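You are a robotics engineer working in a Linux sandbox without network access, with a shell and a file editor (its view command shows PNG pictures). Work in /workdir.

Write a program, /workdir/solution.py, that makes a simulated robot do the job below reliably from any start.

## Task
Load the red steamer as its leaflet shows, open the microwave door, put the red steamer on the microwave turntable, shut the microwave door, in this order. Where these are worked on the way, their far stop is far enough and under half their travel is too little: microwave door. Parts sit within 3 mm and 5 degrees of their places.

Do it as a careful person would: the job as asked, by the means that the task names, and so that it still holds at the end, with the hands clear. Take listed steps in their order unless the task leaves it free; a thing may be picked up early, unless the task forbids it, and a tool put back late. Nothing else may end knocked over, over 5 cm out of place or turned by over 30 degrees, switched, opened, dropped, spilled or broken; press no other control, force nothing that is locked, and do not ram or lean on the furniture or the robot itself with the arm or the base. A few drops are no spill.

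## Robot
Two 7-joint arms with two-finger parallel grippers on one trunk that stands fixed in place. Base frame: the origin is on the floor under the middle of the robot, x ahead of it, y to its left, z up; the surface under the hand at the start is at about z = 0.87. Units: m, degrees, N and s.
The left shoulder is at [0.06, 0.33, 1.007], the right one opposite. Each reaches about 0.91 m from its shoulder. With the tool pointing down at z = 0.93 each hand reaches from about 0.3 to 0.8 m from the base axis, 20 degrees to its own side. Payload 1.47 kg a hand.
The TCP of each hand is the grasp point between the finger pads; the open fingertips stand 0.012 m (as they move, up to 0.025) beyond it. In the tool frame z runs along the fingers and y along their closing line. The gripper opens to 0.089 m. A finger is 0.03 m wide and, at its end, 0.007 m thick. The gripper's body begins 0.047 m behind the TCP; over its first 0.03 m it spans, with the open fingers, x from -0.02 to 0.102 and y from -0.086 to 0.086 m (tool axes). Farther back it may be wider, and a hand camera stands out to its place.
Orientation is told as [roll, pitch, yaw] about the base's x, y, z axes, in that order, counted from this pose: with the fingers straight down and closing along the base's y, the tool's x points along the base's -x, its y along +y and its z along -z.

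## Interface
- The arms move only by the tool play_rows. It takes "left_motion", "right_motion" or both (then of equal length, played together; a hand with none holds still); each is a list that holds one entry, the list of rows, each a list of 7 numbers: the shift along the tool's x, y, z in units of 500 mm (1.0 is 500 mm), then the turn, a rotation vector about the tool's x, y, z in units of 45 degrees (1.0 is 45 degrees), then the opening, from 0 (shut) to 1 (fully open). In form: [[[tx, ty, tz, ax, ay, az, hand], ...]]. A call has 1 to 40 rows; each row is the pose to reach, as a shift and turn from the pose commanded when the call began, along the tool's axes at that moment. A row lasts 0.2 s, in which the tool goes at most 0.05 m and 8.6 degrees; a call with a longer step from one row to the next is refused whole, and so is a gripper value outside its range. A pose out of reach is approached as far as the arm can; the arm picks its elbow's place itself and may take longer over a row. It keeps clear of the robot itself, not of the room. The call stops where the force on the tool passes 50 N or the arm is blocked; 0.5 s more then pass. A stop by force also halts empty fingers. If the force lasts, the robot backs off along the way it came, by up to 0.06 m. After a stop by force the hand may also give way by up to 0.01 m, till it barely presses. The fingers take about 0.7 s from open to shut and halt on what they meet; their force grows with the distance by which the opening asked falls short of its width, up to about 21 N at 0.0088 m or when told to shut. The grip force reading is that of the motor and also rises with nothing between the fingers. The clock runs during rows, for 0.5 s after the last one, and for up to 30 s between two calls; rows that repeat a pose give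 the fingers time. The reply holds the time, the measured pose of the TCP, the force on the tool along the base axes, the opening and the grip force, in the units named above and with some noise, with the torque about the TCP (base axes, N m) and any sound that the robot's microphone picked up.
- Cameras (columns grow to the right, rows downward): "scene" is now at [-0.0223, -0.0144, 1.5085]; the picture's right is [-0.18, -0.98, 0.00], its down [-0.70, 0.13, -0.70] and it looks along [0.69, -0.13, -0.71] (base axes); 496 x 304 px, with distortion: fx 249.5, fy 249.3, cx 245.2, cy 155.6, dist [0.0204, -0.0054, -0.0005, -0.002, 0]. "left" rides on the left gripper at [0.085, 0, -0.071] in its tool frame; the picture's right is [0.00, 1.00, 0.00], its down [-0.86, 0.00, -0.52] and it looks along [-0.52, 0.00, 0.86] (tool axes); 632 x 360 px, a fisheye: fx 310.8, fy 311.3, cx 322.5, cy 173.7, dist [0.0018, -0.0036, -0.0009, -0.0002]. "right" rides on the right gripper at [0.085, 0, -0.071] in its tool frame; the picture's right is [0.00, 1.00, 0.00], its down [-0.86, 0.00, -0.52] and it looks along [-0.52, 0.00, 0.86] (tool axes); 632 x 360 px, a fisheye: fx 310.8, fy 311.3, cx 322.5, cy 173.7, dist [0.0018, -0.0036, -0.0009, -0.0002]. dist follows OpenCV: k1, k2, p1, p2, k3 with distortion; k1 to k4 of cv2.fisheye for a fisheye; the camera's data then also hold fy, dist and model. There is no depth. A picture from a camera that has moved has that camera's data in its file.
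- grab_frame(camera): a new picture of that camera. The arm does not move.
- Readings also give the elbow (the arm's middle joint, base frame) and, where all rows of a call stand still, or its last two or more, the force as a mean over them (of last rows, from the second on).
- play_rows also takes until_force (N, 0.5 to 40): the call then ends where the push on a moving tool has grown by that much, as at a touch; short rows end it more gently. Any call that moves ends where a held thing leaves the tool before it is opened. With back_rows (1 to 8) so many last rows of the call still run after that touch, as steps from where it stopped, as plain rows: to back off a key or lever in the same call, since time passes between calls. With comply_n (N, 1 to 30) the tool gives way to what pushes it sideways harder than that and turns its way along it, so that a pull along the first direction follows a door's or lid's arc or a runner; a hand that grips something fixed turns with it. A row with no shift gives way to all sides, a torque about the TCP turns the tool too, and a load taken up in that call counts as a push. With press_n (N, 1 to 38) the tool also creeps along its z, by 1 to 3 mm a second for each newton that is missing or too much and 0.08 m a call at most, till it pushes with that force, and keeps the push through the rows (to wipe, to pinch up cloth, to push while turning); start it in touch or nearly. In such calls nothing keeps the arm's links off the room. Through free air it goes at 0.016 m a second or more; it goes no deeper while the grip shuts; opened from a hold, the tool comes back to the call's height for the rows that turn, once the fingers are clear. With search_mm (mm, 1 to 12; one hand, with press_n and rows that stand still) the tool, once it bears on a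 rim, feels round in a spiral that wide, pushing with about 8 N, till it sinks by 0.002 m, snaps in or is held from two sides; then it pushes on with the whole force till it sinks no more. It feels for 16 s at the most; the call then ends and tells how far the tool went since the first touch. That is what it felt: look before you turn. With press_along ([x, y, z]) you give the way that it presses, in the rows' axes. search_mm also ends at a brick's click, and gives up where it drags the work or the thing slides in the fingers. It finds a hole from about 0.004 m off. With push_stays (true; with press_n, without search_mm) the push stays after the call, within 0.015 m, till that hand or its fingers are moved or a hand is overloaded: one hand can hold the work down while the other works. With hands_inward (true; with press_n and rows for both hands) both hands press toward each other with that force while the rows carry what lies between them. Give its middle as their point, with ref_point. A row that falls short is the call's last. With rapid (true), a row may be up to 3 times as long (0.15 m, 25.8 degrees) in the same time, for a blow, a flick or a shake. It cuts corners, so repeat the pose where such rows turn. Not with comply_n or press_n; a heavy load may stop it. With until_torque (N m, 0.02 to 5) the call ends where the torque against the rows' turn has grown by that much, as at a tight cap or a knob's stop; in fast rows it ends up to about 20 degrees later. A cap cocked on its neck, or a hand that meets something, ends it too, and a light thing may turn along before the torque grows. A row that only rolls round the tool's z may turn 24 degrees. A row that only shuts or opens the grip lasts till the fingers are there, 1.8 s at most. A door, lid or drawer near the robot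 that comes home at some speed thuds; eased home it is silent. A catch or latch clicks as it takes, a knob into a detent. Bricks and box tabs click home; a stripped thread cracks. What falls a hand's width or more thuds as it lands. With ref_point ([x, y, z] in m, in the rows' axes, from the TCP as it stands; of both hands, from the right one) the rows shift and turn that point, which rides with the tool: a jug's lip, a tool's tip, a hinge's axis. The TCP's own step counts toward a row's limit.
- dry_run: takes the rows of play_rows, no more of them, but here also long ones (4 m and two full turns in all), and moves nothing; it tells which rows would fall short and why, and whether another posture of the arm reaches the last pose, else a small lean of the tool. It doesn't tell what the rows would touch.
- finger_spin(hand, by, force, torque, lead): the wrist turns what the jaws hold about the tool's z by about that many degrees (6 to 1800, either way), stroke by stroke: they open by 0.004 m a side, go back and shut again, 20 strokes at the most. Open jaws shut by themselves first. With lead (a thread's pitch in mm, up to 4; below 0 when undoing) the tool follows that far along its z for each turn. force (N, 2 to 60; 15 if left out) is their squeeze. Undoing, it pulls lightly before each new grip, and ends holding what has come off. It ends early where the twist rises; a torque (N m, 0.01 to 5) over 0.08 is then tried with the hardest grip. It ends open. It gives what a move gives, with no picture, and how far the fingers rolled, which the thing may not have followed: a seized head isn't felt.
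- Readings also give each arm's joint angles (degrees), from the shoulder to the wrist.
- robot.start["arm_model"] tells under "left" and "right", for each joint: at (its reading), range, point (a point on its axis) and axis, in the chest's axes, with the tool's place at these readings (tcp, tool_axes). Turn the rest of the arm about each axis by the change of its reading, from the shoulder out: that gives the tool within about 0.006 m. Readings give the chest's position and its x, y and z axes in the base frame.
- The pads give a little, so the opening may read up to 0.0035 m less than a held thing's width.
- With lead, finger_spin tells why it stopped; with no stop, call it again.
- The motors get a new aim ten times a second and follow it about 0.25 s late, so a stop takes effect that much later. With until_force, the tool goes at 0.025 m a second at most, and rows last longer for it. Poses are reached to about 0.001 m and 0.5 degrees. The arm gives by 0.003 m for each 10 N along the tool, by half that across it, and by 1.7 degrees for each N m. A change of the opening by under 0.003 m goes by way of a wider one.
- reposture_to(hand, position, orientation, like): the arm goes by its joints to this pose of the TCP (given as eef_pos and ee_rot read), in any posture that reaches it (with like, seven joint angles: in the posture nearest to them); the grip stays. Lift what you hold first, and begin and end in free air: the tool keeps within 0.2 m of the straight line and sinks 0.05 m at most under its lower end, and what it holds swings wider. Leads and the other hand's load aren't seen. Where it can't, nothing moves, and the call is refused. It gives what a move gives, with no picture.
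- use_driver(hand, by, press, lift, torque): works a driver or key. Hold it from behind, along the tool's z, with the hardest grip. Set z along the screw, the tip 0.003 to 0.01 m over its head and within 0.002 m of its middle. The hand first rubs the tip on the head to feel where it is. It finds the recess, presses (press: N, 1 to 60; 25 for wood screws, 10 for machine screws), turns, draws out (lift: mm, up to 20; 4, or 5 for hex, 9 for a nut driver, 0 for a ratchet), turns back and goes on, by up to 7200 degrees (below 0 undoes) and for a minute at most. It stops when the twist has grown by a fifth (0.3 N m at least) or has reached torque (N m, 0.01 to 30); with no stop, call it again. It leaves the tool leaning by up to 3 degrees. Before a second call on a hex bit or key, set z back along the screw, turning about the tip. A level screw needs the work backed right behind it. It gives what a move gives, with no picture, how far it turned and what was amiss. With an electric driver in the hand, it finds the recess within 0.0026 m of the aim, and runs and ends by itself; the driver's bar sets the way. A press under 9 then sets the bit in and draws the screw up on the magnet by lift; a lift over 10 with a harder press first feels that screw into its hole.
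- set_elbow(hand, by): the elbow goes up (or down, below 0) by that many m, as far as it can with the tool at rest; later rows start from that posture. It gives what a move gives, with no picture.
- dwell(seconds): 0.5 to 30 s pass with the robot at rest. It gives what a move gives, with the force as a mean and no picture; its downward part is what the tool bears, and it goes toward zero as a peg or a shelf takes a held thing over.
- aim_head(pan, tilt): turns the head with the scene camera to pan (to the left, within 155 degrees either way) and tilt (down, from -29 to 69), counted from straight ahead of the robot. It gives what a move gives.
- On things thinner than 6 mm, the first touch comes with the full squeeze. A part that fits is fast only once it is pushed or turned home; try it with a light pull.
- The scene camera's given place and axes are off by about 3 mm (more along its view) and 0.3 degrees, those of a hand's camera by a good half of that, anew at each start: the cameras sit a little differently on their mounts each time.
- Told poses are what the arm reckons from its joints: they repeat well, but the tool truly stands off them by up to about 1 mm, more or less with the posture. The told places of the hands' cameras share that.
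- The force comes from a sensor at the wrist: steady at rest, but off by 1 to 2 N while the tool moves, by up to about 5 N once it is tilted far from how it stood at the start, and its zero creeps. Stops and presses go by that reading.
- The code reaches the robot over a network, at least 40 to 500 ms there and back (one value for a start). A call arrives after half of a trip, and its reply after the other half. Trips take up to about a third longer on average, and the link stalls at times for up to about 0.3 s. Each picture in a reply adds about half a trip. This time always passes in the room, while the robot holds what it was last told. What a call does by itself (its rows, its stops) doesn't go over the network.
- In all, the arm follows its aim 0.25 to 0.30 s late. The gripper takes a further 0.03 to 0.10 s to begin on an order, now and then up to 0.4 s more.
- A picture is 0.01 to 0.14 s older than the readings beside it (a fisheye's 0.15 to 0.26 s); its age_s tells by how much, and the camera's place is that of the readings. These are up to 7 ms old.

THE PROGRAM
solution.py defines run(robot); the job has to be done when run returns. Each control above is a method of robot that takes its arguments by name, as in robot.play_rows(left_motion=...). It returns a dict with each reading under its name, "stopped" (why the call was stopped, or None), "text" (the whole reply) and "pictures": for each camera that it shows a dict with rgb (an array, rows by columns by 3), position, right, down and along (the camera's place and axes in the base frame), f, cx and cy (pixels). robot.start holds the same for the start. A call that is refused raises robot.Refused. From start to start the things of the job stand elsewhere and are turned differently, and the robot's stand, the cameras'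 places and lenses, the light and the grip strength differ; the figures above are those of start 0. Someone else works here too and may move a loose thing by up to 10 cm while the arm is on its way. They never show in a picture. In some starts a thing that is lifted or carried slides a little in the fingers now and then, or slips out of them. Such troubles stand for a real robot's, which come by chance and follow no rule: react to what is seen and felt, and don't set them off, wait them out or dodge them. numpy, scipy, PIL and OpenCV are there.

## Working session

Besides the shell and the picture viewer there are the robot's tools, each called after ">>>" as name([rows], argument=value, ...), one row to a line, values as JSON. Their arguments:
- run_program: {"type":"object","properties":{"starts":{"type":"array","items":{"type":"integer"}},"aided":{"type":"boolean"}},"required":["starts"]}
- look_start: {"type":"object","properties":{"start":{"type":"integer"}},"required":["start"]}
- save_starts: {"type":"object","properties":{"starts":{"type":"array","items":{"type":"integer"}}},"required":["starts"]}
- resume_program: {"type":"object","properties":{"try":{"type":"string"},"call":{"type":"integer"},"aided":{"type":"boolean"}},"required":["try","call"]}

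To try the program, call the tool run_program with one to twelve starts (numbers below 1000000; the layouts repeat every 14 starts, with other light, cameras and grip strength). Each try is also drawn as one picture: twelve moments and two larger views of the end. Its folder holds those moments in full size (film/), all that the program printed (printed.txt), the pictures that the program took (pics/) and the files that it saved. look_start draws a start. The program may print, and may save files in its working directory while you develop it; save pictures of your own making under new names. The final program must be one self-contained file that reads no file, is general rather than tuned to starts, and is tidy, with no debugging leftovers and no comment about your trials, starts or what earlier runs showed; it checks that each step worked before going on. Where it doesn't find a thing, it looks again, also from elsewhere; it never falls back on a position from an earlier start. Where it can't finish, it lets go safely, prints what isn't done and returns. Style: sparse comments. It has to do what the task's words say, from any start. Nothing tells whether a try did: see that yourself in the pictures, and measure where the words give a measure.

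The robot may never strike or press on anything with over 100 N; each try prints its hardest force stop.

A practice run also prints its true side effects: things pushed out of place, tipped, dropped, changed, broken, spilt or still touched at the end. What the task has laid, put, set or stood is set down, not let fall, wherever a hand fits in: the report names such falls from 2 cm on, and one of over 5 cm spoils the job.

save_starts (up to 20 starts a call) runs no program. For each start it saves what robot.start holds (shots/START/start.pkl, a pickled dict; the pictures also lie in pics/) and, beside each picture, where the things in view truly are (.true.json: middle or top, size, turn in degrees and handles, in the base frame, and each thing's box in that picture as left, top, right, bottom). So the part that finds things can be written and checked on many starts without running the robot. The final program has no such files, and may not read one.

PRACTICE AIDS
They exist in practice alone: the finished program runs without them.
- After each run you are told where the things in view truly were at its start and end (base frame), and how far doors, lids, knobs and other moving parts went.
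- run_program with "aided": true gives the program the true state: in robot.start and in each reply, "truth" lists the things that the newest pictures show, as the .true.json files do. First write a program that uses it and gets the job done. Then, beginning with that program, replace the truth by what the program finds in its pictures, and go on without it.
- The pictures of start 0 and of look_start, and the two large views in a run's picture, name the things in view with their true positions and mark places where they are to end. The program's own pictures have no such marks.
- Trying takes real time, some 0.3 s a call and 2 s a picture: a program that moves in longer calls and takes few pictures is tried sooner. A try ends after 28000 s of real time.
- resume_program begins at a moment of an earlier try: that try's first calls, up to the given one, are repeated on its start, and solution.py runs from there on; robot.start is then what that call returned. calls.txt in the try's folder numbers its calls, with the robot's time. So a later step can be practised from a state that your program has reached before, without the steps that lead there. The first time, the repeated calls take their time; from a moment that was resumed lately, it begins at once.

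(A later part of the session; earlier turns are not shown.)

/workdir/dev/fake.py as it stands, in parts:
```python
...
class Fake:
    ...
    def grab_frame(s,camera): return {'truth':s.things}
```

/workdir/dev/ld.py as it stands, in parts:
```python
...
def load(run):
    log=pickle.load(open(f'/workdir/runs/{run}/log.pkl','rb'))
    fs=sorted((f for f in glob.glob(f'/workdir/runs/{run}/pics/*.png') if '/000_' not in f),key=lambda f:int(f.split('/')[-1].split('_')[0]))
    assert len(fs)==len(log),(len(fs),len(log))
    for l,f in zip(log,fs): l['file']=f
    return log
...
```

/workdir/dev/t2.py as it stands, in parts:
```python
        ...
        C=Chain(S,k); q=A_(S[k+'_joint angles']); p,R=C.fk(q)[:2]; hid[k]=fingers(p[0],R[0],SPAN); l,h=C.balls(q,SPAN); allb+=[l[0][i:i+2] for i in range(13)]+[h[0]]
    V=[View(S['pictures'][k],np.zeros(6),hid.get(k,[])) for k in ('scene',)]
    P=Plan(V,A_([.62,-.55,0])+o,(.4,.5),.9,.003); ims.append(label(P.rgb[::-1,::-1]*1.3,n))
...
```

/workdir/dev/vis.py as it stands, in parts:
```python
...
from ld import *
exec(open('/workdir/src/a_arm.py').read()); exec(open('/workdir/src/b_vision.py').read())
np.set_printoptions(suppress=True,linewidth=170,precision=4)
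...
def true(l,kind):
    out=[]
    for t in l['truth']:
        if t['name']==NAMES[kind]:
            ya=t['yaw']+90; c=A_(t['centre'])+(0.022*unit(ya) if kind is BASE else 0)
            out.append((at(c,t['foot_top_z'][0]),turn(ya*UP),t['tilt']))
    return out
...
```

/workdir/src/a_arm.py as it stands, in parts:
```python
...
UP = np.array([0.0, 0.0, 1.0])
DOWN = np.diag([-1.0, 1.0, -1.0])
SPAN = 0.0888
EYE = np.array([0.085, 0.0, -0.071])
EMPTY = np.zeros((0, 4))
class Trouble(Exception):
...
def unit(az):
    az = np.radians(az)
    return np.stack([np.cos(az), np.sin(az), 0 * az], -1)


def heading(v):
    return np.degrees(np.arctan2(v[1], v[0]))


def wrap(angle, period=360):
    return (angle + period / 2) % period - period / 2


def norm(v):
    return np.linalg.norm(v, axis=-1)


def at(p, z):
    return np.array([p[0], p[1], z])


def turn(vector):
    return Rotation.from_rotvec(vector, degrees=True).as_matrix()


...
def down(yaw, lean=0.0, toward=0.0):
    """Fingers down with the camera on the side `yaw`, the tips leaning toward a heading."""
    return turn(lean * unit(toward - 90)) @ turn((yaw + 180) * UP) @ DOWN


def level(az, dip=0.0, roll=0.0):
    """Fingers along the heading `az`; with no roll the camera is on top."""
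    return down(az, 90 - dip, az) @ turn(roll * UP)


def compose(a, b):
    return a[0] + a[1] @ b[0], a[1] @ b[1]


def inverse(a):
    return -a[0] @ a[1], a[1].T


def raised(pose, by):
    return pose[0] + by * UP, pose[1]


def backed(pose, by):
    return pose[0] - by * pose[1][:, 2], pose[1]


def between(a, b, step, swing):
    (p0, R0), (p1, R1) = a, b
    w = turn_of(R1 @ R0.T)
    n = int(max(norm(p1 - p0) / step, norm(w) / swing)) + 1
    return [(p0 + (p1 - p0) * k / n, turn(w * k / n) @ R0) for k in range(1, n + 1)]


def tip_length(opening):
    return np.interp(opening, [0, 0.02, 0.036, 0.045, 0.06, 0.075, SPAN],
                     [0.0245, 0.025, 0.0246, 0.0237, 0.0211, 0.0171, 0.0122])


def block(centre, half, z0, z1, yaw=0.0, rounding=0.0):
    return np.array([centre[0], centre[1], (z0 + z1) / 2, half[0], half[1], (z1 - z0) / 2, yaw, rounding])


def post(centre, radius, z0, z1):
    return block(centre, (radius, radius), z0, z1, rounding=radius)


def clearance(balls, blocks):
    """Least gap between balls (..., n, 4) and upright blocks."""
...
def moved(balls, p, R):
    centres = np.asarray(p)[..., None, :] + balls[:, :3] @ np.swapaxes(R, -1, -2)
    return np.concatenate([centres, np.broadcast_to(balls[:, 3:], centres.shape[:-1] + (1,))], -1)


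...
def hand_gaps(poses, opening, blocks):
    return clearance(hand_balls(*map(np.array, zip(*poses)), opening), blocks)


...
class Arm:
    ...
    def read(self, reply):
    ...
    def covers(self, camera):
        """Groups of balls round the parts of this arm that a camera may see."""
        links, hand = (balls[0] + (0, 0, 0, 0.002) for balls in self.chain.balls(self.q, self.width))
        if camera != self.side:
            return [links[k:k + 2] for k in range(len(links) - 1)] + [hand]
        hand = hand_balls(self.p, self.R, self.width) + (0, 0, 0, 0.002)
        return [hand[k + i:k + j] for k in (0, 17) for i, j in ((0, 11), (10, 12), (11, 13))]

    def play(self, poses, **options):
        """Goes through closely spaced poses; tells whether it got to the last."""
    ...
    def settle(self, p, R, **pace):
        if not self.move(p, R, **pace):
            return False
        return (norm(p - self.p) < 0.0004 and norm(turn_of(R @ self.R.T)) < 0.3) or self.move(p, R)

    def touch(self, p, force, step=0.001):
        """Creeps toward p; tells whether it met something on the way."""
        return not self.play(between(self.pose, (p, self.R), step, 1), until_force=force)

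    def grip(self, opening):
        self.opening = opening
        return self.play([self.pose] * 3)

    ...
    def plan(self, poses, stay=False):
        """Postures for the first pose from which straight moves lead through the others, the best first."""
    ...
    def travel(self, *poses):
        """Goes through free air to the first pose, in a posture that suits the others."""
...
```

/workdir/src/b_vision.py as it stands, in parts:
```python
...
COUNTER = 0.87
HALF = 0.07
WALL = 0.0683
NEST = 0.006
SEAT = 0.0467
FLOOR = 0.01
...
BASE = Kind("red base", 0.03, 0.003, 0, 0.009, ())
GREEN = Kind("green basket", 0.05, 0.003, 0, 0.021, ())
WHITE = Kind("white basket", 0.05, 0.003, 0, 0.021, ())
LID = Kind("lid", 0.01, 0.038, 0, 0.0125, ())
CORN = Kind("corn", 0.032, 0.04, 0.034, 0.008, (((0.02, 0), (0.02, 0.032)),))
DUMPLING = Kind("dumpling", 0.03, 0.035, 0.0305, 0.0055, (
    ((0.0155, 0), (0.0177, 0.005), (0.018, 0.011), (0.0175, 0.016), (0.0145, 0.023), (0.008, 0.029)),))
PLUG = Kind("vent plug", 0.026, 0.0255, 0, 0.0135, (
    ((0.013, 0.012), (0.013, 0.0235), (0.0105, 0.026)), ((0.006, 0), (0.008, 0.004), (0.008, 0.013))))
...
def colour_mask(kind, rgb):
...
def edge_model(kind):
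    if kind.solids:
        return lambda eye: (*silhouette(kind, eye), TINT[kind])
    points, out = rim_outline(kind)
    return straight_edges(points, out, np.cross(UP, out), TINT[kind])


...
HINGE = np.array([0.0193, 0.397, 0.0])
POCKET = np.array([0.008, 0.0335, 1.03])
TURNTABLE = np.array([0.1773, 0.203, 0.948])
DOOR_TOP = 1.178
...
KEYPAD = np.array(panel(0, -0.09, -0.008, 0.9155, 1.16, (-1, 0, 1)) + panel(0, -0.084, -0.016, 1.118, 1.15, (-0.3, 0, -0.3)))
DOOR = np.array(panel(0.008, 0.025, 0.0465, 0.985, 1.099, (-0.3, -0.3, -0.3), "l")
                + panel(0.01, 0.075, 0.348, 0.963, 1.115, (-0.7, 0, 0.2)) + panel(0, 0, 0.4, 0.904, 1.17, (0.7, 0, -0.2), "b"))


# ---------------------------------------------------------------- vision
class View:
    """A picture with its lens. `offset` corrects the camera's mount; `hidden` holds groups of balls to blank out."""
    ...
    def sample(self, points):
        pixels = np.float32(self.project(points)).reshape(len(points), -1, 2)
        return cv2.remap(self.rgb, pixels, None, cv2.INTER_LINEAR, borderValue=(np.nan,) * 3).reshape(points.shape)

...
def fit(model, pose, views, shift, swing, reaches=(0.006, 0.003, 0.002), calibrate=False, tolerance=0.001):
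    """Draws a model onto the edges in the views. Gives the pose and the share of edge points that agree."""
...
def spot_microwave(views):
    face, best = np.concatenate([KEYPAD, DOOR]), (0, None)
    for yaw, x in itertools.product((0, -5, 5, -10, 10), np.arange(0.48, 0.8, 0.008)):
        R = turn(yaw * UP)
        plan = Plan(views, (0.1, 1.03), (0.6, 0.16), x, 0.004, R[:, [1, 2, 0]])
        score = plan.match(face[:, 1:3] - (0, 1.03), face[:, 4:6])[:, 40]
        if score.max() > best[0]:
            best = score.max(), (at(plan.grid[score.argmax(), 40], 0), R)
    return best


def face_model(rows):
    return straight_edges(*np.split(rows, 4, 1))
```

View /workdir/dev/v/a.png

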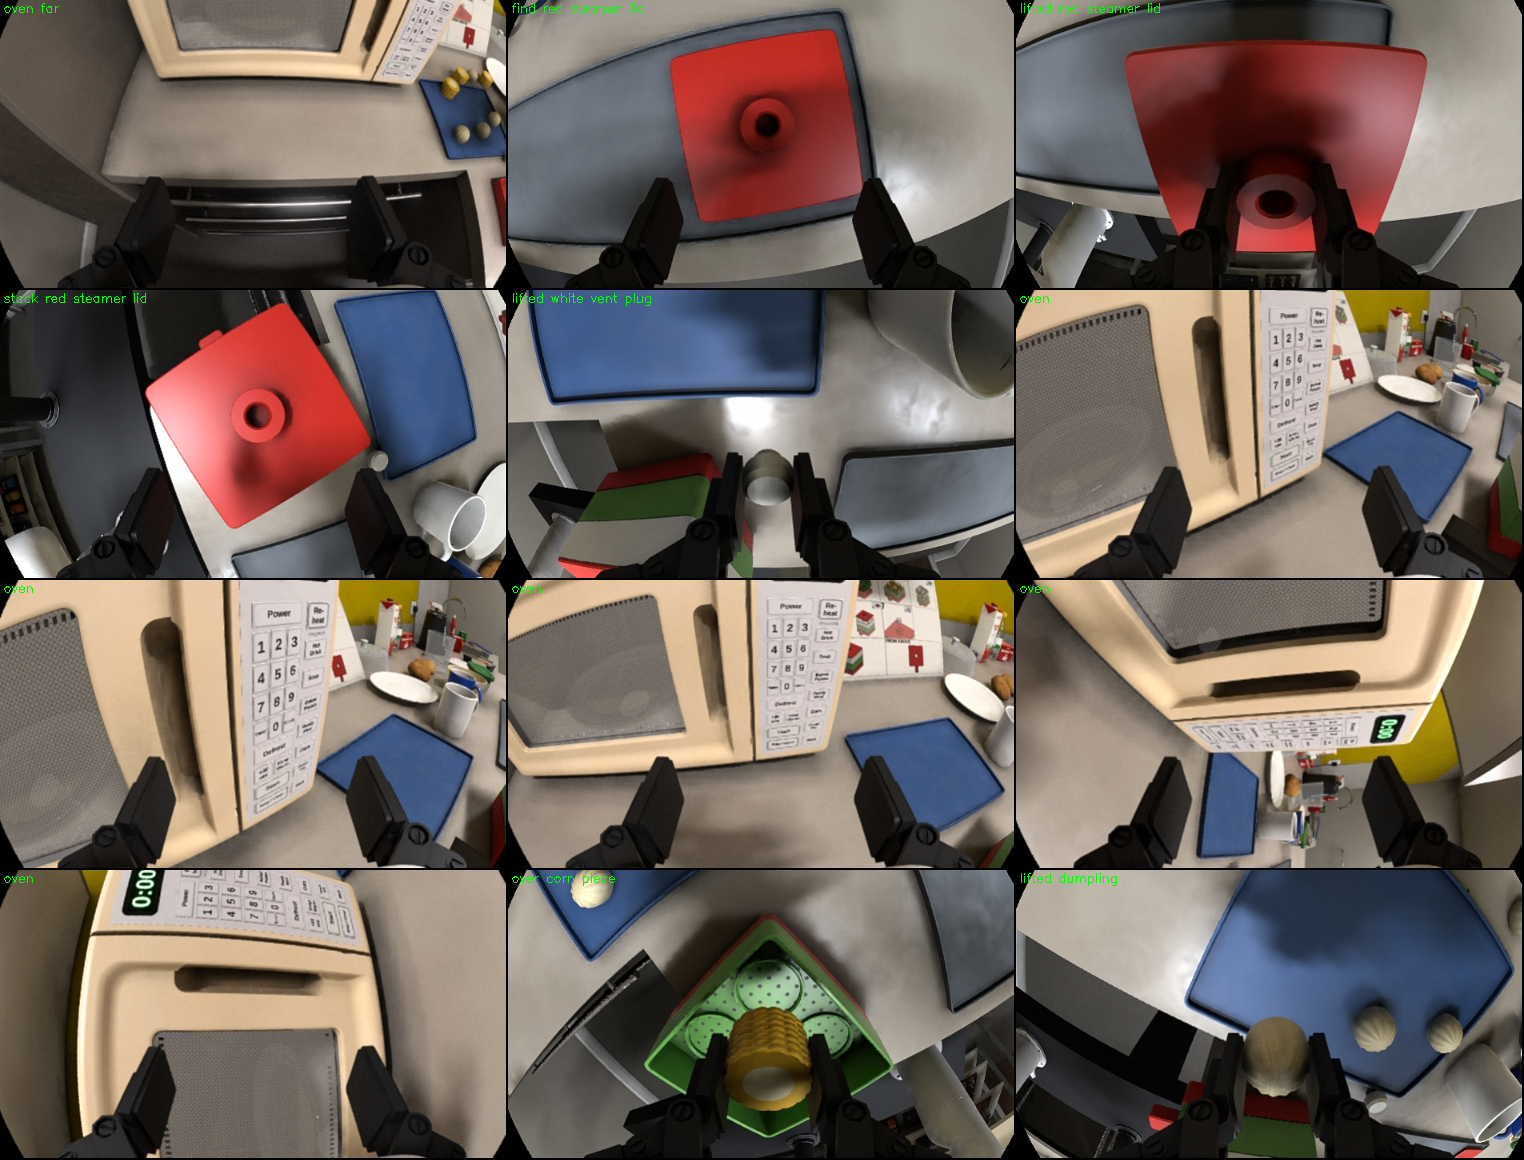

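```bash
cd /workdir && cat > src/c_task.py <<'E'


# ---------------------------------------------------------------- handling

class Thing:
    def __init__(self, kind, pose):
        self.kind, self.pose = kind, pose

    @property
    def middle(self):
        return self.pose[0] + self.pose[1][:, 2] * self.kind.height / 2

    @property
    def yaw(self):
        return heading(self.pose[1][:, 0])

    @property
    def upright(self):
        return self.pose[1][2, 2] > 0.8

    @property
    def radius(self):
        return self.kind.width / 2 if self.kind.solids else HALF

    def overlaps(self, other):
        return norm((self.middle - other.middle)[:2]) < 0.8 * (self.radius + other.radius)

    def blocks(self):
        p, top = self.middle, self.middle[2] + self.kind.height / 2
        if self.kind.solids:
            return [post(p, self.radius, 0, top) if self.upright else post(p, 1.4 * self.radius, 0, p[2] + self.radius)]
        if self.kind is LID:
            return [block(p, (HALF, HALF), 0, top + 0.002, self.yaw), post(p, LID.width / 2, 0, top + 0.02)]
        walls = [block(p + WALL * unit(a), (HALF - WALL, HALF), 0, top, a) for a in self.yaw + np.arange(4) * 90]
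        return walls + [block(p - 0.092 * unit(self.yaw), (0.022, 0.016), top - 0.024, top, self.yaw)] * (self.kind is BASE)

    def balls(self):
        if self.kind.solids:
            return np.array([(0, 0, self.kind.height / 2, 1.1 * self.radius)])
        spots = list(itertools.product((-0.053, -0.018, 0.018, 0.053), repeat=2)) + [(-0.095, 0)] * (self.kind is BASE)
        return np.array([(x, y, 0.018, 0.022) for x, y in spots])


def twins(kind, pose):
    """The poses in which a thing looks the same."""
    same = [(pose[0], pose[1] @ turn(a * UP)) for a in range(0, 360, 15 if kind.solids else 360 if kind is BASE else 90)]
    return same + [compose(twin, (kind.height * UP, DOWN)) for twin in same if kind is CORN]


def holds(kind, upright):
    """Ways to hold a thing: a cost, and the tool's pose in the thing's frame."""
    def hold(tips, yaw, lean, depth=0.0):
        return backed((tips, down(yaw, lean, yaw)), tip_length(kind.width) - depth)

    if not upright:
        return [(0, hold(0.02 * UP, 0, lean, depth)) for lean, depth in ((60, 0.0035), (90, 0.008), (-90, 0.008))]
    ways = []
    for lean in (0, 12, 24, 36):
        if kind is PLUG:
            sites = [(lean / 3000 * unit(0), 0)]
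        elif kind.solids:
            sites = [(offset * unit(0), 0) for offset in (-0.004, 0.004)]
        elif kind is LID:
            sites = [(0 * UP, yaw) for yaw in (0, 30, 60)]
        else:
            sites = [(WALL * unit(wall), wall + side) for wall in ((0, 90, -90) if kind is BASE else (0,)) for side in (90, -90)]
        ways += [(lean * 4e-4, hold(site + (kind.tips + 0.013 * np.sin(np.radians(lean))) * UP, yaw, lean)) for site, yaw in sites]
    return ways


def nest(layer):
    return layer.pose[0] + (layer.kind.height - NEST) * UP, turn(layer.yaw * UP)


def seats(basket):
    return [(basket.pose[0] + SEAT * unit(a) + FLOOR * UP, turn(a * UP)) for a in basket.yaw + 45 + np.arange(4) * 90]


def with_handle(pose, views):
    """The pose of a red square turned to suit its handle; None where it has none."""
    patch = np.array([(x, y, 0.026) for y in (-0.04, 0, 0.04) for x in np.linspace(-0.106, -0.09, 5)])
    for _, R in twins(LID, pose):
        seen = [rgb for rgb in (view.sample(pose[0] + patch @ R.T) for view in views) if np.isfinite(rgb[5:10]).all()]
        if seen:
            one_side, middle, other_side = colour_mask(BASE, np.array(seen)).reshape(-1, 3, 5).mean((0, 2))
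            if middle - min(one_side, other_side) > 0.5:
                return pose[0], R
    return None


def spot(kinds, views, centre, half, z, least):
    """The things of these kinds that the views show standing at about the height z, the surest first."""
    hits, found = [], []
    for kind in kinds:
        for score, pose in (spot_rounds if kind.solids else spot_squares)(kind, views, centre, half, z):
            if kind is BASE:
                pose = with_handle(pose, views)
                score += 0.2
            if pose and score > least:
                hits.append((score + (not kind.solids) * 0.2, Thing(kind, pose)))
    for _, thing in sorted(hits, key=lambda hit: -hit[0]):
        if not any(thing.overlaps(other) or (other.kind is thing.kind and not thing.kind.solids) for other in found):
            found.append(thing)
    return found


def refine(thing, view):
    """Fits a thing closely; gives the share of its outline that agrees."""
    model = edge_model(thing.kind)
    if thing.kind.solids:
        thing.pose, share = fit(model, thing.pose, [view], (0.004, 0.004, 0), (0, 0, 0 if thing.upright else 10), (0.003, 0.002))
    else:
        pose = fit(model, thing.pose, [view], 0.005, (0, 0, 3), (0.006, 0.003))[0]
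        thing.pose, share = fit(model, pose, [view], 0.003, 1.5, (0.002, 0.002))
    return share


# ---------------------------------------------------------------- the job

# Keep-out zones in the microwave's frame (x, y, z ranges): counter, side counter, tall cabinet,
# microwave, wall cupboard, and the strips of counter with other things on them.
ZONES = np.array([(-0.19, 0.6, -1.5, 0.55, 0, COUNTER), (-0.435, -0.1, -1.5, -0.204, 0, COUNTER), (-0.195, 0.6, 0.49, 1.2, 0, 2),
                  (0, 0.4, -0.095, 0.416, 0, 1.185), (0.105, 0.6, -1.5, 0.55, 1.3, 2),
                  (0.225, 0.6, -0.5, 0, 0, 0.93), (0.255, 0.6, -0.5, 0, 0, 1.15),
                  (-0.115, 0.6, -1.5, -0.44, 0, 0.97), (0.15, 0.6, -1.5, -0.48, 0, 1.15), (-0.1, 0.6, -1.5, -0.9, 0, 1.15)])
SURVEY = [(-0.1, -0.12), (0.05, -0.22), (0.05, -0.42), (-0.11, -0.42), (-0.11, -0.26), (-0.27, -0.33), (-0.27, -0.58), (-0.27, -0.82)]
SIGHT = np.array([-0.517, 0.0, 0.856])
HOOK = np.array([0.0, -0.048, 0.0125])
HANDLE = np.array([-0.097, 0.0, 0.017])
ROUNDS = (CORN, DUMPLING, PLUG)


class Job:
    def __init__(self, robot):
        self.robot = robot
        self.left, self.right = Arm(robot, "left", self.room), Arm(robot, "right", self.room)
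        self.left.other, self.right.other = self.right, self.left
        self.offsets = {camera: np.zeros(6) for camera in ("scene", "left", "right")}
        self.oven = self.edge = self.held = None
        self.door = 0.0
        self.loose, self.stack = [], []

    def point(self, x, y, z):
        return self.oven[0] + self.oven[1] @ (x, y, z)

    def door_frame(self, angle):
        R = turn(-angle * UP)
        return compose(self.oven, (HINGE - R @ HINGE, R))

    def room(self, without=()):
        yaw = heading(self.oven[1][:, 0])
        blocks = [block(self.point((x0 + x1) / 2, (y0 + y1) / 2, 0), ((x1 - x0) / 2, (y1 - y0) / 2), z0, z1, yaw)
                  for x0, x1, y0, y1, z0, z1 in ZONES]
        p, R = self.door_frame(self.door)
        blocks.append(block(p + R @ (0.02, 0.205, 0), (0.02, 0.205), 0.9, DOOR_TOP, yaw - self.door))
        return blocks + [b for t in self.loose + self.stack if t not in (self.held, *without) for b in t.blocks()]

    # ------------------------------------------------------------ looking

    def view(self, camera, picture=None):
        picture = picture or self.robot.grab_frame(camera=camera)["pictures"][camera]
        hidden = [group for arm in (self.left, self.right) if camera in (arm.side, "scene") for group in arm.covers(camera)]
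        return View(picture, self.offsets[camera], hidden)

    def look(self, point, distance=0.19, around=0, leans=(29, 45, 60)):
        """A picture of a point from the right hand; `around` turns the camera from the far side of the hand."""
        arm = self.right
        yaws = heading(point - arm.chain.shoulder) + around + np.array([0, -25, 25, -50, 50, -80, 80])
        for extra, lean, yaw in itertools.product((0, 0.06), leans, yaws):
            R = down(yaw, lean, yaw)
            pose = point - R @ (EYE + (distance + extra) * SIGHT), R
            if hand_gaps([pose], SPAN, self.room())[0] > 0.012 and arm.plan([pose]):
                arm.travel(pose)
                arm.grip(SPAN)
                return self.view("right")
        raise Trouble(f"no view of {np.round(point, 2)}")

    def park(self, arm):
        side = np.sign(arm.chain.shoulder[1])
        arm.travel((np.array([0.3, 0.25, 1.33]), down(-20)) if side > 0 else (np.array([0.33, -0.6, 1.2]), down(-40)))

    def find_microwave(self):
        views = [self.view(camera, picture) for camera, picture in self.robot.start["pictures"].items()]
        for pan in (10, 35, -15, None):
            score, pose = spot_microwave(views)
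            if score > 0.2:
                self.oven, share = fit(face_model(FACE), pose, views, (0.02, 0.02, 0), (0, 0, 1), (0.02, 0.012, 0.008), tolerance=0.004)
                if share > 0.45:
                    return
            if pan is not None:
                self.robot.aim_head(pan=pan, tilt=35)
                self.left.move(self.left.p + (0, 0.04, 0.01), down(-10, 45, -10))
                views = [self.view("scene"), self.view("left")]
        raise Trouble("the microwave is not seen")

    def measure_microwave(self):
        for distance in (0.24, 0.28, 0.21):
            views = [self.look(self.point(0, y, z), distance, around, (85, 70))
                     for y, z, around in ((0.22, 1.03, -25), (0.01, 1.08, -45), (0.01, 0.99, -10))]
            pose, share = fit(face_model(FACE), self.oven, views, (0.01, 0.01, 0), (0, 0, 2), (0.012, 0.006, 0.003, 0.002))
            if share > 0.45:
                self.oven = pose
                return
        raise Trouble("the microwave's face is not seen clearly")

    def measure_edge(self):
        """Finds the side counter's free edge, over which the steamer's handle is to stand."""
        model = face_model(np.array([(x, 0, 0, 0, 1, 0, 1, 0, 0, 0.1, 0.1, 0.1) for x in np.arange(-0.09, 0.09, 0.003)]))
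        guess = self.point(-0.3, ZONES[1, 3], COUNTER), self.oven[1]
        for around in (0, -60, 60):
            view = self.look(guess[0] - 0.03 * guess[1][:, 1], 0.24, around)
            self.edge, share = fit(model, guess, [view], (0, 0.05, 0), (0, 0, 3), (0.035, 0.012, 0.004), tolerance=0.0015)
            if share > 0.7:
                return
        raise Trouble("the counter's edge is not seen")

    def calibrate(self):
        """Finds how the right camera sits on its mount, from views all round the base."""
        for _ in range(3):
            base = self.find(BASE)[0]
            views = [self.look(base.middle, distance, around) for distance, around in ((0.2, -110), (0.26, -55), (0.2, 0), (0.26, 55), (0.2, 110))]
            model, saved = edge_model(BASE), self.offsets["right"].copy()
            pose = fit(model, base.pose, views, 0.005, (0.3, 0.3, 3), (0.006, 0.003, 0.002, 0.002), calibrate=True)[0]
            if min(fit(model, pose, [view], 0, 0, (0.002,))[1] for view in views) > 0.7:
                return
            self.offsets["right"][:] = saved
        raise Trouble("the views of the base don't agree")

    def is_loose(self, thing):
        return not any(thing.overlaps(layer) for layer in self.stack[:1]) and clearance(
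            np.array([[*thing.middle[:2], COUNTER - 0.01, 0]]), self.room()[:2]) < 0 < clearance(np.array([[*thing.middle, 0]]), self.room()[2:7])

    def survey(self, around=0):
        views = [self.look(self.point(x, y, COUNTER), 0.31, around) for x, y in SURVEY]
        kinds = [kind for kind in (BASE, GREEN, WHITE, LID) if all(layer.kind is not kind for layer in self.stack)]
        squares = spot(kinds, views, self.point(-0.2, -0.6, 0), (0.3, 0.55), COUNTER + 0.002, 0.3)
        rounds = spot(ROUNDS, views, self.point(-0.09, -0.27, 0), (0.35, 0.35), COUNTER + 0.002, 0.34)
        self.loose = [t for t in squares + rounds if self.is_loose(t) and not any(t is not s and t.overlaps(s) for s in squares)]

    def examine(self, thing, around):
        """Looks closely where a thing was; gives the thing as it is now, with the picture."""
        kind, centre = thing.kind, thing.middle
        view = self.look(centre + kind.height / 2 * UP, 0.17 if kind.solids else 0.2, around)
        self.loose.remove(thing)
        seen = spot(ROUNDS if kind.solids else [kind], [view], centre, 0.14 if kind.solids else 0.2, COUNTER + 0.002, 0.4)
        seen = [t for t in seen if self.is_loose(t) and refine(t, view) > 0.72]
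        self.loose = seen + [t for t in self.loose if not any(t.overlaps(s) and t.radius < 2 * s.radius for s in seen)]
        return next((t for t in seen if t.kind is kind and norm(t.middle - centre) < 0.02), None), view

    def find(self, kind):
        for around in (0, -50, 50):
            for _ in range(8):
                known = [t for t in self.loose if t.kind is kind]
                if not known:
                    break
                thing, view = self.examine(known[0], around)
                if thing:
                    return thing, view
            self.survey(around)
        raise Trouble(f"no {kind.name} is found")

    def recheck(self):
        """Looks at the stack's top layer, wherever the stack is now; gives the picture."""
        layer = [t for t in self.stack if not t.kind.solids][-1]
        for distance, around in ((0.19, 0), (0.3, 0), (0.19, -60), (0.19, 60)):
            view = self.look(layer.pose[0] + layer.kind.height * UP, distance, around)
            for seen in spot([layer.kind], [view], layer.pose[0], 0.22, layer.pose[0][2], 0.3):
                if refine(seen, view) > 0.65:
                    shift = at(seen.pose[0] - layer.pose[0], 0)
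                    R = turn(wrap(seen.yaw - layer.yaw, 360 if layer.kind is BASE else 90) * UP)
                    motion = compose((layer.pose[0] + shift, R @ layer.pose[1]), inverse(layer.pose))
                    for thing in self.stack:
                        thing.pose = compose(motion, thing.pose)
                    if norm(shift) < 0.02 and distance < 0.2:
                        return view
        raise Trouble(f"the {layer.kind.name} is not seen on the stack")

    # ------------------------------------------------------------ picking and placing

    def choose(self, thing, places):
        """The hold that suits both the thing's place and one of the new places, with the tool's poses there."""
        arm, kind, blocks = self.right, thing.kind, self.room([thing])
        blocks[:2] = [b - 0.008 * np.eye(8)[2] for b in blocks[:2]]

        def ranked(poses, hold, spare, enough):
            tools = [compose(twin, hold) for pose in poses for twin in twins(kind, pose)]
            tools = [(p, R) for p, R in tools if abs(R[2, 1]) < 0.12 and R[2, 2] < -0.4]
            gaps = np.minimum(*(hand_gaps([backed(tool, by) for tool in tools], kind.width + spare, blocks) for by in (0, 0.03))) if tools else []
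            twists = [abs(wrap(heading(R[:, 1]) + 90 - heading(p - arm.chain.shoulder))) for p, R in tools]
            return sorted(((min(gap, enough) - 1e-5 * twist, tool) for gap, twist, tool in zip(gaps, twists, tools) if gap > 0.001),
                          key=lambda option: -option[0])

        def reachable(options):
            return next((o for o in options[:16] if arm.plan([backed(o[1], 0.06), o[1], raised(o[1], 0.075)])), (-1, None))

        best = -0.5, None
        for cost, hold in holds(kind, thing.upright):
            grasps, releases = ranked([thing.pose], hold, 0.014, 0.008), ranked(places, hold, 0.006, 0.008)
            if grasps and releases and grasps[0][0] + releases[0][0] - cost > best[0]:
                (first, grasp), (second, release) = reachable(grasps), reachable(releases)
                if first + second - cost > best[0]:
                    best = first + second - cost, (grasp, release)
        return best[1]

    def pick(self, thing, view, grasp):
        """Takes a thing after a last look; gives the grasp as it was made, or None."""
        arm, kind, model = self.right, thing.kind, edge_model(thing.kind)
        if not arm.travel(backed(grasp, 0.06), grasp, raised(grasp, 0.075)):
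            return None
        arm.opening = kind.width + 0.014
        arm.settle(*backed(grasp, 0.06))
        near, hold = self.view("right"), compose(inverse(thing.pose), grasp)
        pose = fit(model, thing.pose, [view, near], 0.003, 0, (0.003, 0.002))[0]
        if fit(model, pose, [near], 0, 0, (0.002,))[1] < 0.55 or norm((pose[0] - thing.pose[0])[:2]) > 0.003:
            return None
        thing.pose, grasp = pose, compose(pose, hold)
        if not arm.touch(grasp[0], 4, 0.004) and arm.settle(*grasp) and arm.grip(kind.squeeze) and self.holding(kind):
            self.held, arm.load = thing, moved(thing.balls(), *inverse(hold))
            return grasp
        arm.grip(kind.width + 0.014)
        arm.move(*backed(grasp, 0.06), step=0.012)
        return None

    def holding(self, kind):
        return max(kind.squeeze + 0.0008, kind.width - 0.005) < self.right.width < kind.width + 0.004

    def lower(self, kind, release):
        """Brings the held thing down till it stands; tells whether that is at the right height."""
        arm = self.right
        for nudge in [0 * UP] + [0.0025 * unit(a) for a in range(45, 360, 90) if kind not in (CORN, DUMPLING)]:
            p = release[0] + nudge
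            arm.settle(at(p, arm.p[2]), release[1])
            if arm.p[2] < p[2] + 0.014 or not arm.touch(p + 0.012 * UP, 4, 0.004):
                arm.touch(p - 0.005 * UP, 3)
                if kind is PLUG and arm.p[2] < p[2] + 0.009:
                    arm.touch(p - 0.006 * UP, 14)
            if not self.holding(kind) or arm.p[2] > p[2] + 0.016:
                return False
            if arm.p[2] < p[2] + (0.005 if kind in (CORN, DUMPLING) else 0.0025):
                return True
            arm.move(arm.p + 0.004 * UP)
        return False

    def put(self, kind, release):
        arm = self.right
        arm.move(*raised(arm.pose, 0.07), step=0.012)
        if self.holding(kind) and arm.travel(raised(release, 0.075), release, backed(release, 0.06)):
            return arm.move(*raised(release, 0.055 if kind in (CORN, DUMPLING) else 0.03)) and self.lower(kind, release)
        return False

    def let_go(self):
        arm, kind = self.right, self.held.kind
        if self.holding(kind):
            arm.grip(kind.width + 0.006)
            arm.move(*backed(arm.pose, 0.06), step=0.008)
        self.held, arm.load = None, EMPTY

    def transfer(self, thing, view, places):
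        """Moves a thing to one of the places; tells whether it was set down there."""
        choice = self.choose(thing, places)
        direct = choice is not None
        for spare in self.spare_places(thing):
            choice = choice or self.choose(thing, spare)
        if not choice:
            raise Trouble(f"the hand can't get at the {thing.kind.name}")
        grasp, release = self.pick(thing, view, choice[0]), choice[1]
        if not grasp:
            return False
        done = self.put(thing.kind, release)
        if done:
            thing.pose = compose(release, compose(inverse(grasp), thing.pose))
        elif self.holding(thing.kind):
            self.put(thing.kind, grasp)
        self.let_go()
        return done and direct

    def spare_places(self, thing):
        """Poses on the free counter before the microwave from which a thing is easy to take: upright ones, then lying ones."""
        blocks = self.room([thing])[2:]
        spots = [self.point(-0.11, y, COUNTER) for y in (-0.08, -0.04, 0, 0.04)]
        p = max(spots, key=lambda p: min(clearance(np.array([[*p, 0]]), blocks), 0.1))
        lying = [turn(a * UP) @ turn(90 * unit(90)) for a in range(0, 360, 30) if thing.kind.solids]
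        lying = [(p + thing.radius * UP - R[:, 2] * thing.kind.height / 2, R) for R in lying if abs(R[0, 2]) < 0.1]
        return [(p, np.eye(3))], lying

    # ------------------------------------------------------------ loading

    def carry_path(self, base, az, roll):
        """The tool's poses from before the handle to over the turntable."""
        grasp = compose(base, (HANDLE, level(0, 0, roll)))
        inside = [self.in_oven(r, 0.045, az, dip, roll) for r, dip in ((0.36, -1), (0.24, -1), (0.1545, 4))]
        return [raised(backed(grasp, 0.07), 0.12), backed(grasp, 0.07), grasp, raised(grasp, 0.106), *inside]

    def in_oven(self, r, z, az, dip, roll):
        return compose(self.oven, (TURNTABLE - r * unit(az) + z * UP, level(az, dip, roll)))

    def carrier(self, base):
        """An arm, heading and roll with which the steamer can be carried in from this pose."""
        for arm, roll, az in itertools.product((self.right, self.left), (90, -90), (15, 0, -15)):
            path = self.carry_path(base, az, roll)
            on_the_way = [pose for a, b in zip(path[3:4], path[4:5]) for pose in between(a, b, 0.03, 8)]
            if hand_gaps(on_the_way, 0.03, self.room(self.stack)).min() > 0.015 and arm.plan(path):
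                return arm, az, roll
        return None

    def site(self):
        """A pose for the base with its handle out over the counter's edge, so that fingers fit above and below it."""
        yaw = -75
        inset = HALF * np.cos(np.radians(yaw + 90)) - 0.015 * np.sin(np.radians(yaw + 90)) - 0.003
        return compose(self.edge, (np.array([0.0, -inset, 0.0]), turn(yaw * UP)))

    def clear_site(self, site):
        """Moves small things that the stack would hem in."""
        for _ in range(6):
            close = [t for t in self.loose if t.kind.solids and norm(t.middle - site[0]) < 0.145]
            if not close:
                return
            thing, view = self.examine(close[0], 0)
            if thing:
                self.transfer(thing, view, [])

    def place_base(self):
        site = self.site()
        self.clear_site(site)
        for _ in range(6):
            base, view = self.find(BASE)
            if norm((base.pose[0] - site[0])[:2]) < 0.003 and abs(wrap(base.yaw - heading(site[1][:, 0]))) < 3:
                base.pose = at(base.pose[0], COUNTER), turn(base.yaw * UP)
                self.loose.remove(base)
                self.stack.append(base)
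                return
            self.transfer(base, view, [site])
        raise Trouble("the base doesn't stay at the counter's edge")

    def add_layer(self, kind):
        for _ in range(6):
            thing, view = self.find(kind)
            home, place = thing.pose, nest([t for t in self.stack if not t.kind.solids][-1])
            if not self.transfer(thing, view, [place]):
                self.recheck()
                continue
            for around in (0, -60, 60):
                view = self.look(place[0] + kind.height * UP, 0.19, around)
                seen = [t for t in spot([kind], [view], place[0], 0.2, place[0][2], 0.3) if refine(t, view) > 0.65]
                if seen:
                    thing.pose = p, R = seen[0].pose
                    if abs(p[2] - place[0][2]) + HALF * norm(R[:2, 2]) < 0.003:
                        thing.pose = at(p, place[0][2]), turn(thing.yaw * UP)
                        self.loose.remove(thing)
                        self.stack.append(thing)
                        return
            self.transfer(thing, view, [home])
            self.recheck()
        raise Trouble(f"the {kind.name} doesn't sit on the stack")

    def fill(self, kind):
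        basket = self.stack[-1]
        for attempt in range(14):
            view = self.recheck()
            free = seats(basket)
            inside = spot([kind], [view], basket.pose[0], 0.085, free[0][0][2], 0.3)
            inside = [t for t in inside if np.abs((t.middle - basket.middle) @ basket.pose[1]).max() < 0.055 and refine(t, view) > 0.7]
            self.stack[self.stack.index(basket) + 1:] = inside
            astray = []
            for thing in inside:
                others = [seat for seat in free if norm(seat[0] - thing.pose[0]) > 0.0022 or not thing.upright]
                astray += [thing] * (len(others) == len(free))
                free = others
            if not free:
                return
            thing, view = (astray[0], view) if astray else self.find(kind)
            if astray:
                free = [min(free, key=lambda seat: norm(seat[0] - thing.middle))]
            if self.transfer(thing, view, free):
                self.loose = [t for t in self.loose if t is not thing]
            elif thing not in self.loose and self.is_loose(thing):
                self.loose.insert(0, thing)
        raise Trouble(f"the {kind.name} doesn't sit in the {basket.kind.name}")

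    def add_plug(self):
        lid = self.stack[-1]
        for _ in range(7):
            thing, view = self.find(PLUG)
            if self.transfer(thing, view, [raised(lid.pose, 0.016)]):
                self.loose.remove(thing)
            view = self.recheck()
            for seen in spot([PLUG], [view], lid.pose[0], 0.04, lid.pose[0][2] + 0.016, 0.3):
                if seen.upright and refine(seen, view) > 0.7 and norm((seen.middle - lid.middle)[:2]) < 0.003:
                    self.stack.append(seen)
                    return
        raise Trouble("the plug doesn't go into the lid")

    # ------------------------------------------------------------ the microwave

    def see_door(self):
        """Measures the angle of a door that is less than half open; None where it isn't seen there."""
        views = [self.view("left"), self.view("scene")]
        angles = np.arange(0, 45, 1.0)
        shares = [fit(face_model(DOOR), self.door_frame(a), views, 0, 0, (0.008,), tolerance=0.004)[1] for a in angles]
        return angles[np.argmax(shares)] if max(shares) > 0.5 else None

    def unlatch(self):
        """Hooks a finger into the door's grip pocket and pulls the door ajar."""
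        arm, R = self.left, level(-36)
        self.robot.aim_head(pan=float(heading(self.point(0, 0.2, 0))), tilt=40)
        for nudge in (0, 0.002, -0.002, 0.004, -0.004):
            def hook(depth, angle=0.0, aside=0.0):
                return compose(self.door_frame(angle), backed((POCKET + (0, nudge - aside, 0) - R @ HOOK, R), -depth))

            arm.travel(hook(-0.1), hook(0.021), hook(0.021, 18), hook(-0.05, 18))
            arm.grip(SPAN)
            arm.settle(*hook(-0.02))
            arm.touch(hook(0.021)[0], 5, 0.002)
            depth = (arm.p - hook(0)[0]) @ hook(0)[1][:, 2]
            if depth > 0.014:
                arm.play([hook(depth, angle, 0.002) for angle in np.linspace(0.5, 18, 36)])
            arm.move(*backed(arm.pose, 0.07), step=0.004)
            self.door = self.see_door() or 0.0
            if self.door > 12:
                return
        raise Trouble("the door doesn't come open")

    def push_door(self, start, end):
        """Swings the door with a fingertip laid against its top edge; tells whether it met a stop."""
        arm = self.left
        lead = 0.06 if end > start else -0.04

        def finger(angle, gap=0.0, z=DOOR_TOP - 0.023):
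            lean, radius = (np.interp(angle, (20, 85), ends) for ends in ((45, 0), (0.28, 0.32)))
            tip = HINGE + radius * unit(-90 - angle) + (lead + np.sign(lead) * gap) * unit(-angle) + z * UP
            return compose(self.oven, backed((tip, down(-0.8 * angle, lean, -0.8 * angle)), tip_length(0)))

        arm.grip(0)
        arm.travel(finger(start, 0.015, 1.23), *map(finger, np.linspace(start, end, 3)))
        stopped = False
        if not arm.touch(finger(start, 0.015)[0], 5, 0.005):
            near = end - np.sign(end - start) * 10
            arm.move(*finger(start), step=0.004)
            arm.play([finger(angle) for angle in np.linspace(start, near, 30)])
            stopped = not arm.play([finger(angle) for angle in np.linspace(near, end, 30)], until_force=6)
        tip = (arm.p + tip_length(0) * arm.R[:, 2] - self.point(*HINGE)) @ self.oven[1]
        self.door = np.clip(wrap(-90 - heading(tip)) + np.degrees(np.arcsin(lead / norm(tip[:2]))), 0, 100)
        arm.move(*finger(self.door, 0.02), step=0.01)
        arm.move(*finger(self.door, 0.02, 1.23))
        return stopped

    def open_door(self):
        self.park(self.right)
        self.unlatch()
        self.push_door(self.door, 55)
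        self.push_door(self.door, 103)
        if self.see_door() is not None:
            raise Trouble("the door isn't open")

    def carry_in(self):
        self.park(self.left)
        self.recheck()
        self.park(self.right)
        base = self.stack[0]
        choice = self.carrier(base.pose)
        if not choice:
            raise Trouble("neither arm can carry the steamer in")
        arm, az, roll = choice
        path = self.carry_path(base.pose, az, roll)
        arm.grip(0.05)
        arm.travel(*path)
        arm.settle(*path[1])
        self.view(arm.side)
        arm.touch(path[2][0], 5, 0.004)
        arm.grip(0)
        if abs(arm.width - 0.02) > 0.004:
            raise Trouble("the handle is missed")
        arm.move(*raised(path[2], 0.02), step=0.002)
        self.view(arm.side)
        for pose, step in zip(path[3:], (0.01, 0.015, 0.01, 0.006)):
            arm.move(*pose, step=step, swing=3)
            self.view(arm.side)
        arm.touch(arm.p - 0.023 * UP, 4)
        arm.grip(0.024)
        arm.grip(0.032)
        arm.move(*backed(arm.pose, 0.055), step=0.005)
        arm.grip(0)
        self.view(arm.side)

        def fingertip(r, z):
            return backed(self.in_oven(r, z, az, 8, roll), tip_length(0))

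        arm.settle(*fingertip(0.182, 0.037))
        for r, z in ((0.145, 0.036), (0.13, 0.03), (0.12, 0.026), (0.114, 0.026)):
            arm.move(*fingertip(r, z), step=0.002)
        arm.move(*fingertip(0.14, 0.042), step=0.005)
        arm.move(*fingertip(0.22, 0.052))
        self.view(arm.side)
        arm.move(*fingertip(0.31, 0.052))
        self.view(arm.side)
        self.stack = []
        self.park(arm)
        self.view("scene")

    def shut_door(self):
        self.push_door(100, 50)
        self.push_door(self.door + 3, -6)
        self.park(self.left)
        if self.see_door() != 0:
            raise Trouble("the door isn't shut")

    def prepare(self):
        self.find_microwave()
        self.park(self.left)
        self.survey()
        self.calibrate()
        self.measure_microwave()
        self.measure_edge()

    def steps(self):
        return [("find the things", self.prepare), ("set the base ready", self.place_base),
                ("put the green basket on", lambda: self.add_layer(GREEN)), ("put the corn in", lambda: self.fill(CORN)),
                ("put the white basket on", lambda: self.add_layer(WHITE)), ("put the dumplings in", lambda: self.fill(DUMPLING)),
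                ("put the lid on", lambda: self.add_layer(LID)), ("push the vent plug in", self.add_plug),
                ("open the door", self.open_door), ("put the steamer on the turntable", self.carry_in),
                ("shut the door", self.shut_door)]


def run(robot):
    job = Job(robot)
    steps = job.steps()
    for k, (_, step) in enumerate(steps):
        try:
            step()
        except (Trouble, robot.Refused) as trouble:
            print(f"Stopped: {trouble}. Not done: {', '.join(name for name, _ in steps[k:])}.")
            return
    print("Done.")
E
sed -i 's/^LID = Kind("lid", 0.01,/LID = Kind("lid", 0.008,/' src/b_vision.py
python3 - <<'E'
s=open('/workdir/src/b_vision.py').read()
s=s.replace('''(0.7, 0, -0.2), "b"))
''','''(0.7, 0, -0.2), "b"))
FACE = np.concatenate([KEYPAD, DOOR])
''').replace("face, best = np.concatenate([KEYPAD, DOOR]), (0, None)","best = 0, None").replace("face[:, 1:3] - (0, 1.03), face[:, 4:6]","FACE[:, 1:3] - (0, 1.03), FACE[:, 4:6]")
open('/workdir/src/b_vision.py','w').write(s)
E
cat > dev/sim.py <<'E'
"""kinematic dry test of the task layer with perception replaced by the truth"""
import sys,json,glob,time,traceback
for f in ('src/a_arm.py','src/b_vision.py','src/c_task.py','dev/fake.py'): exec(compile(open('/workdir/'+f).read(),f,'exec'))
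np.set_printoptions(suppress=True,linewidth=170,precision=3)
NAMES={'red steamer':BASE,'green steamer basket':GREEN,'white steamer basket':WHITE,'red steamer lid':LID,'corn piece':CORN,'dumpling':DUMPLING,'white vent plug':PLUG}
def layout(n):
    T={}
    for f in glob.glob(f'/workdir/shots/{n}/pics/*.true.json'):
        for t in json.load(open(f))['things']: T[(t['name'],tuple(t.get('centre',t.get('top'))))]=t
    o=at(np.array([t for t in T.values() if t['name']=='microwave door'][0]['pivot'])-[.634,.351,0],0); W=[]
    for t in T.values():
        if t['name'] in NAMES:
            k=NAMES[t['name']]; ya=t['yaw']+90; c=np.array(t['centre'])+(0.022*unit(ya) if k is BASE else 0)
            if t['tilt']>45: R=turn(180*UP)@turn(90*unit(90)); W.append(Thing(k,(c-R[:,2]*k.height/2,R)))
            else: W.append(Thing(k,(at(c,t['foot_top_z'][0]),turn(ya*UP))))
    return o,W
def setup(n):
    o,W=layout(n); r=Fake(n); r.aim_head=lambda **k:None; j=Job(r)
    R=turn(OVEN_YAW*UP); j.oven=(o+[.634,.351,0]-R@HINGE,R); j.edge=(o+[.3147,-.25,.87],np.eye(3)); j.loose=W; j.view=lambda *a:None
    return j
OVEN_YAW=0
def move(j,t,places):
    t0=time.time(); c=j.choose(t,places); tag='direct'
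    for k,sp in enumerate(j.spare_places(t)):
        if not c: c=j.choose(t,sp); tag='spare%d'%k
    if not c: raise Trouble('no choice '+t.kind.name)
    g,r=c; A=j.right; B=j.room([t])[2:]
    gg,gr=hand_gaps([g],t.kind.width+.014,B)[0],hand_gaps([r],t.kind.width+.006,B)[0]
    lean=np.degrees(np.arccos(min(1,-g[1][2,2])))
    if tag!='direct' or lean>1 or gg<.007 or gr<.003: print('  ',t.kind.name,tag,t.middle,'lean',round(lean),'gaps',round(gg,4),round(gr,4),'yaw',round(heading(g[1][:,1])+90),round(heading(r[1][:,1])+90),'cpu',round(time.time()-t0,1))
    j.look(t.middle); A.travel(backed(g,.06),g,raised(g,.075)); A.opening=t.kind.width; A.move(*g); hold=compose(inverse(t.pose),g); j.held=t; A.load=moved(t.balls(),*inverse(hold)); A.move(*raised(g,.07))
    A.travel(raised(r,.075),r,backed(r,.06)); A.move(*r); t.pose=compose(r,inverse(hold)); j.held=None; A.load=EMPTY; A.move(*backed(r,.06)); j.look(t.middle+.02*UP)
    return tag=='direct'
def load_all(j):
    j.park(j.left)
    for x,y in SURVEY: j.look(j.point(x,y,COUNTER),.31)
    b=[t for t in j.loose if t.kind is BASE][0]
    for d,a in ((0.2, -110), (0.26, -55), (0.2, 0), (0.26, 55), (0.2, 110)): j.look(b.middle,d,a)
    for y, z, around in ((0.22, 1.03, -25), (0.01, 1.08, -45), (0.01, 0.99, -10)): j.look(j.point(0,y,z),.24,around,(85,70)); print('   oven view',j.right.p,j.right.R[:,2],j.right.q.round())
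    site=j.site()
    for t in list(j.loose):
        if t.kind.solids and norm(t.middle-site[0])<.145: move(j,t,[])
    def on(kind,places):
        t=[t for t in j.loose if t.kind is kind][0]
        for k in range(3):
            if move(j,t,places): j.loose.remove(t); j.stack.append(t); return t
        raise Trouble('loop')
    top=on(BASE,[site])
    for kind,food in ((GREEN,CORN),(WHITE,DUMPLING)):
        top=on(kind,[nest(top)]); free=seats(top)
        while free: t=on(food,free); free=[s for s in free if norm(s[0]-t.pose[0])>.002]
    top=on(LID,[nest(top)]); on(PLUG,[raised(top.pose,.016)])
if __name__=='__main__':
  for n in map(int,sys.argv[1:]):
    t=time.time(); j=setup(n); print('layout',n)
    try: load_all(j)
    except Trouble as e: print('TROUBLE',e, [f.name for f in traceback.extract_tb(e.__traceback__)])
    print('  cpu',round(time.time()-t))
E
export OMP_NUM_THREADS=1 OPENBLAS_NUM_THREADS=1; (python3 dev/sim.py 0 7 12 > /tmp/a 2>&1 &  python3 dev/sim.py 9 10 13 > /tmp/b 2>&1; wait; cat /tmp/a /tmp/b)
```

```text
layout 0
   oven view [0.49  0.135 1.081] [ 0.951  0.295 -0.087] [ 68.  27.   0. 111.  62. -61. -36.]
   oven view [0.49  0.002 1.131] [ 0.952 -0.293 -0.087] [ 62.  -0.   0. 121. -91.  78. 121.]
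   oven view [ 0.491 -0.076  1.041] [ 0.948  0.306 -0.087] [  36.  -19.    0.  151. -151.   40.  159.]
   corn direct [ 0.74  -0.422  0.886] lean 12 gaps 0.0085 0.0062 yaw -46 60 cpu 0.6
   vent plug direct [ 0.501 -0.311  0.887] lean 0 gaps 0.0565 0.0017 yaw 5 0 cpu 0.1
  cpu 7
layout 7
   oven view [0.544 0.275 1.081] [ 0.922  0.377 -0.087] [  58.   31.    0.   86. -116.   41.  126.]
   oven view [0.536 0.134 1.131] [ 0.985 -0.151 -0.087] [ 63.  19.   0.  97. -94.  71. 116.]
   oven view [0.548 0.056 1.041] [ 0.893  0.441 -0.087] [  42.    4.    0.  127. -154.   38.  160.]
   corn direct [ 0.792 -0.087  0.886] lean 24 gaps 0.029 0.0057 yaw 14 -30 cpu 0.3
TROUBLE no choice corn ['<module>', 'load_all', 'on', 'move']
  cpu 4
layout 12
   oven view [0.49  0.135 1.081] [ 0.951  0.295 -0.087] [ 68.  27.   0. 111.  62. -61. -36.]
   oven view [0.49  0.002 1.131] [ 0.952 -0.293 -0.087] [ 62.  -0.   0. 121. -91.  78. 121.]
   oven view [ 0.491 -0.076  1.041] [ 0.948  0.306 -0.087] [  36.  -19.    0.  151. -151.   40.  159.]
TROUBLE no choice vent plug ['<module>', 'load_all', 'move']
  cpu 1
layout 9
   oven view [0.487 0.049 1.081] [ 0.978  0.191 -0.087] [ 65.  19.   0. 125.  62. -65. -32.]
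   oven view [ 0.497 -0.079  1.131] [ 0.898 -0.432 -0.087] [ 73.  23. -15. 106.  95. -79. -52.]
   oven view [ 0.486 -0.157  1.041] [ 0.983  0.161 -0.087] [ 39.   2.   0. 163.  31. -72.  -8.]
   corn direct [ 0.745 -0.545  0.886] lean 24 gaps 0.0108 0.0057 yaw -49 60 cpu 0.3
   dumpling direct [ 0.751 -0.318  0.885] lean 12 gaps 0.0161 0.008 yaw 26 -30 cpu 0.8
   lid direct [ 0.316 -1.038  0.878] lean 24 gaps 0.1309 0.0176 yaw -60 -45 cpu 0.3
   vent plug direct [ 0.546 -0.332  0.887] lean 0 gaps 0.056 0.0017 yaw -4 -15 cpu 0.1
  cpu 10
layout 10
   oven view [0.54  0.185 1.081] [ 0.95   0.3   -0.087] [  56.   18.    0.  104. -119.   45.  132.]
   oven view [0.539 0.049 1.131] [ 0.961 -0.264 -0.087] [ 59.  10.   0. 109. -93.  74. 119.]
   oven view [ 0.542 -0.03   1.041] [ 0.938  0.335 -0.087] [  36.   -6.    0.  138. -153.   40.  160.]
   corn direct [ 0.767 -0.254  0.886] lean 12 gaps 0.0613 0.0062 yaw 9 60 cpu 0.3
   vent plug direct [ 0.535 -0.206  0.887] lean 0 gaps 0.0561 0.0017 yaw 16 15 cpu 0.1
  cpu 6
layout 13
   oven view [0.494 0.224 1.081] [ 0.921  0.38  -0.087] [  60.   18.    0.  104. -119.   45.  132.]
   oven view [0.486 0.086 1.131] [ 0.982 -0.166 -0.087] [ 66.   8.   0. 112. -93.  75. 119.]
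   oven view [0.497 0.008 1.041] [ 0.9    0.427 -0.087] [  42.   -9.    0.  141. -153.   40.  160.]
   dumpling direct [ 0.738 -0.369  0.885] lean 24 gaps 0.0064 0.0091 yaw 267 -30 cpu 0.3
   dumpling direct [ 0.765 -0.241  0.885] lean 12 gaps 0.0127 0.008 yaw 3 150 cpu 0.3
   vent plug direct [ 0.527 -0.256  0.887] lean 0 gaps 0.0583 0.0017 yaw 4 30 cpu 0.1
  cpu 8
```

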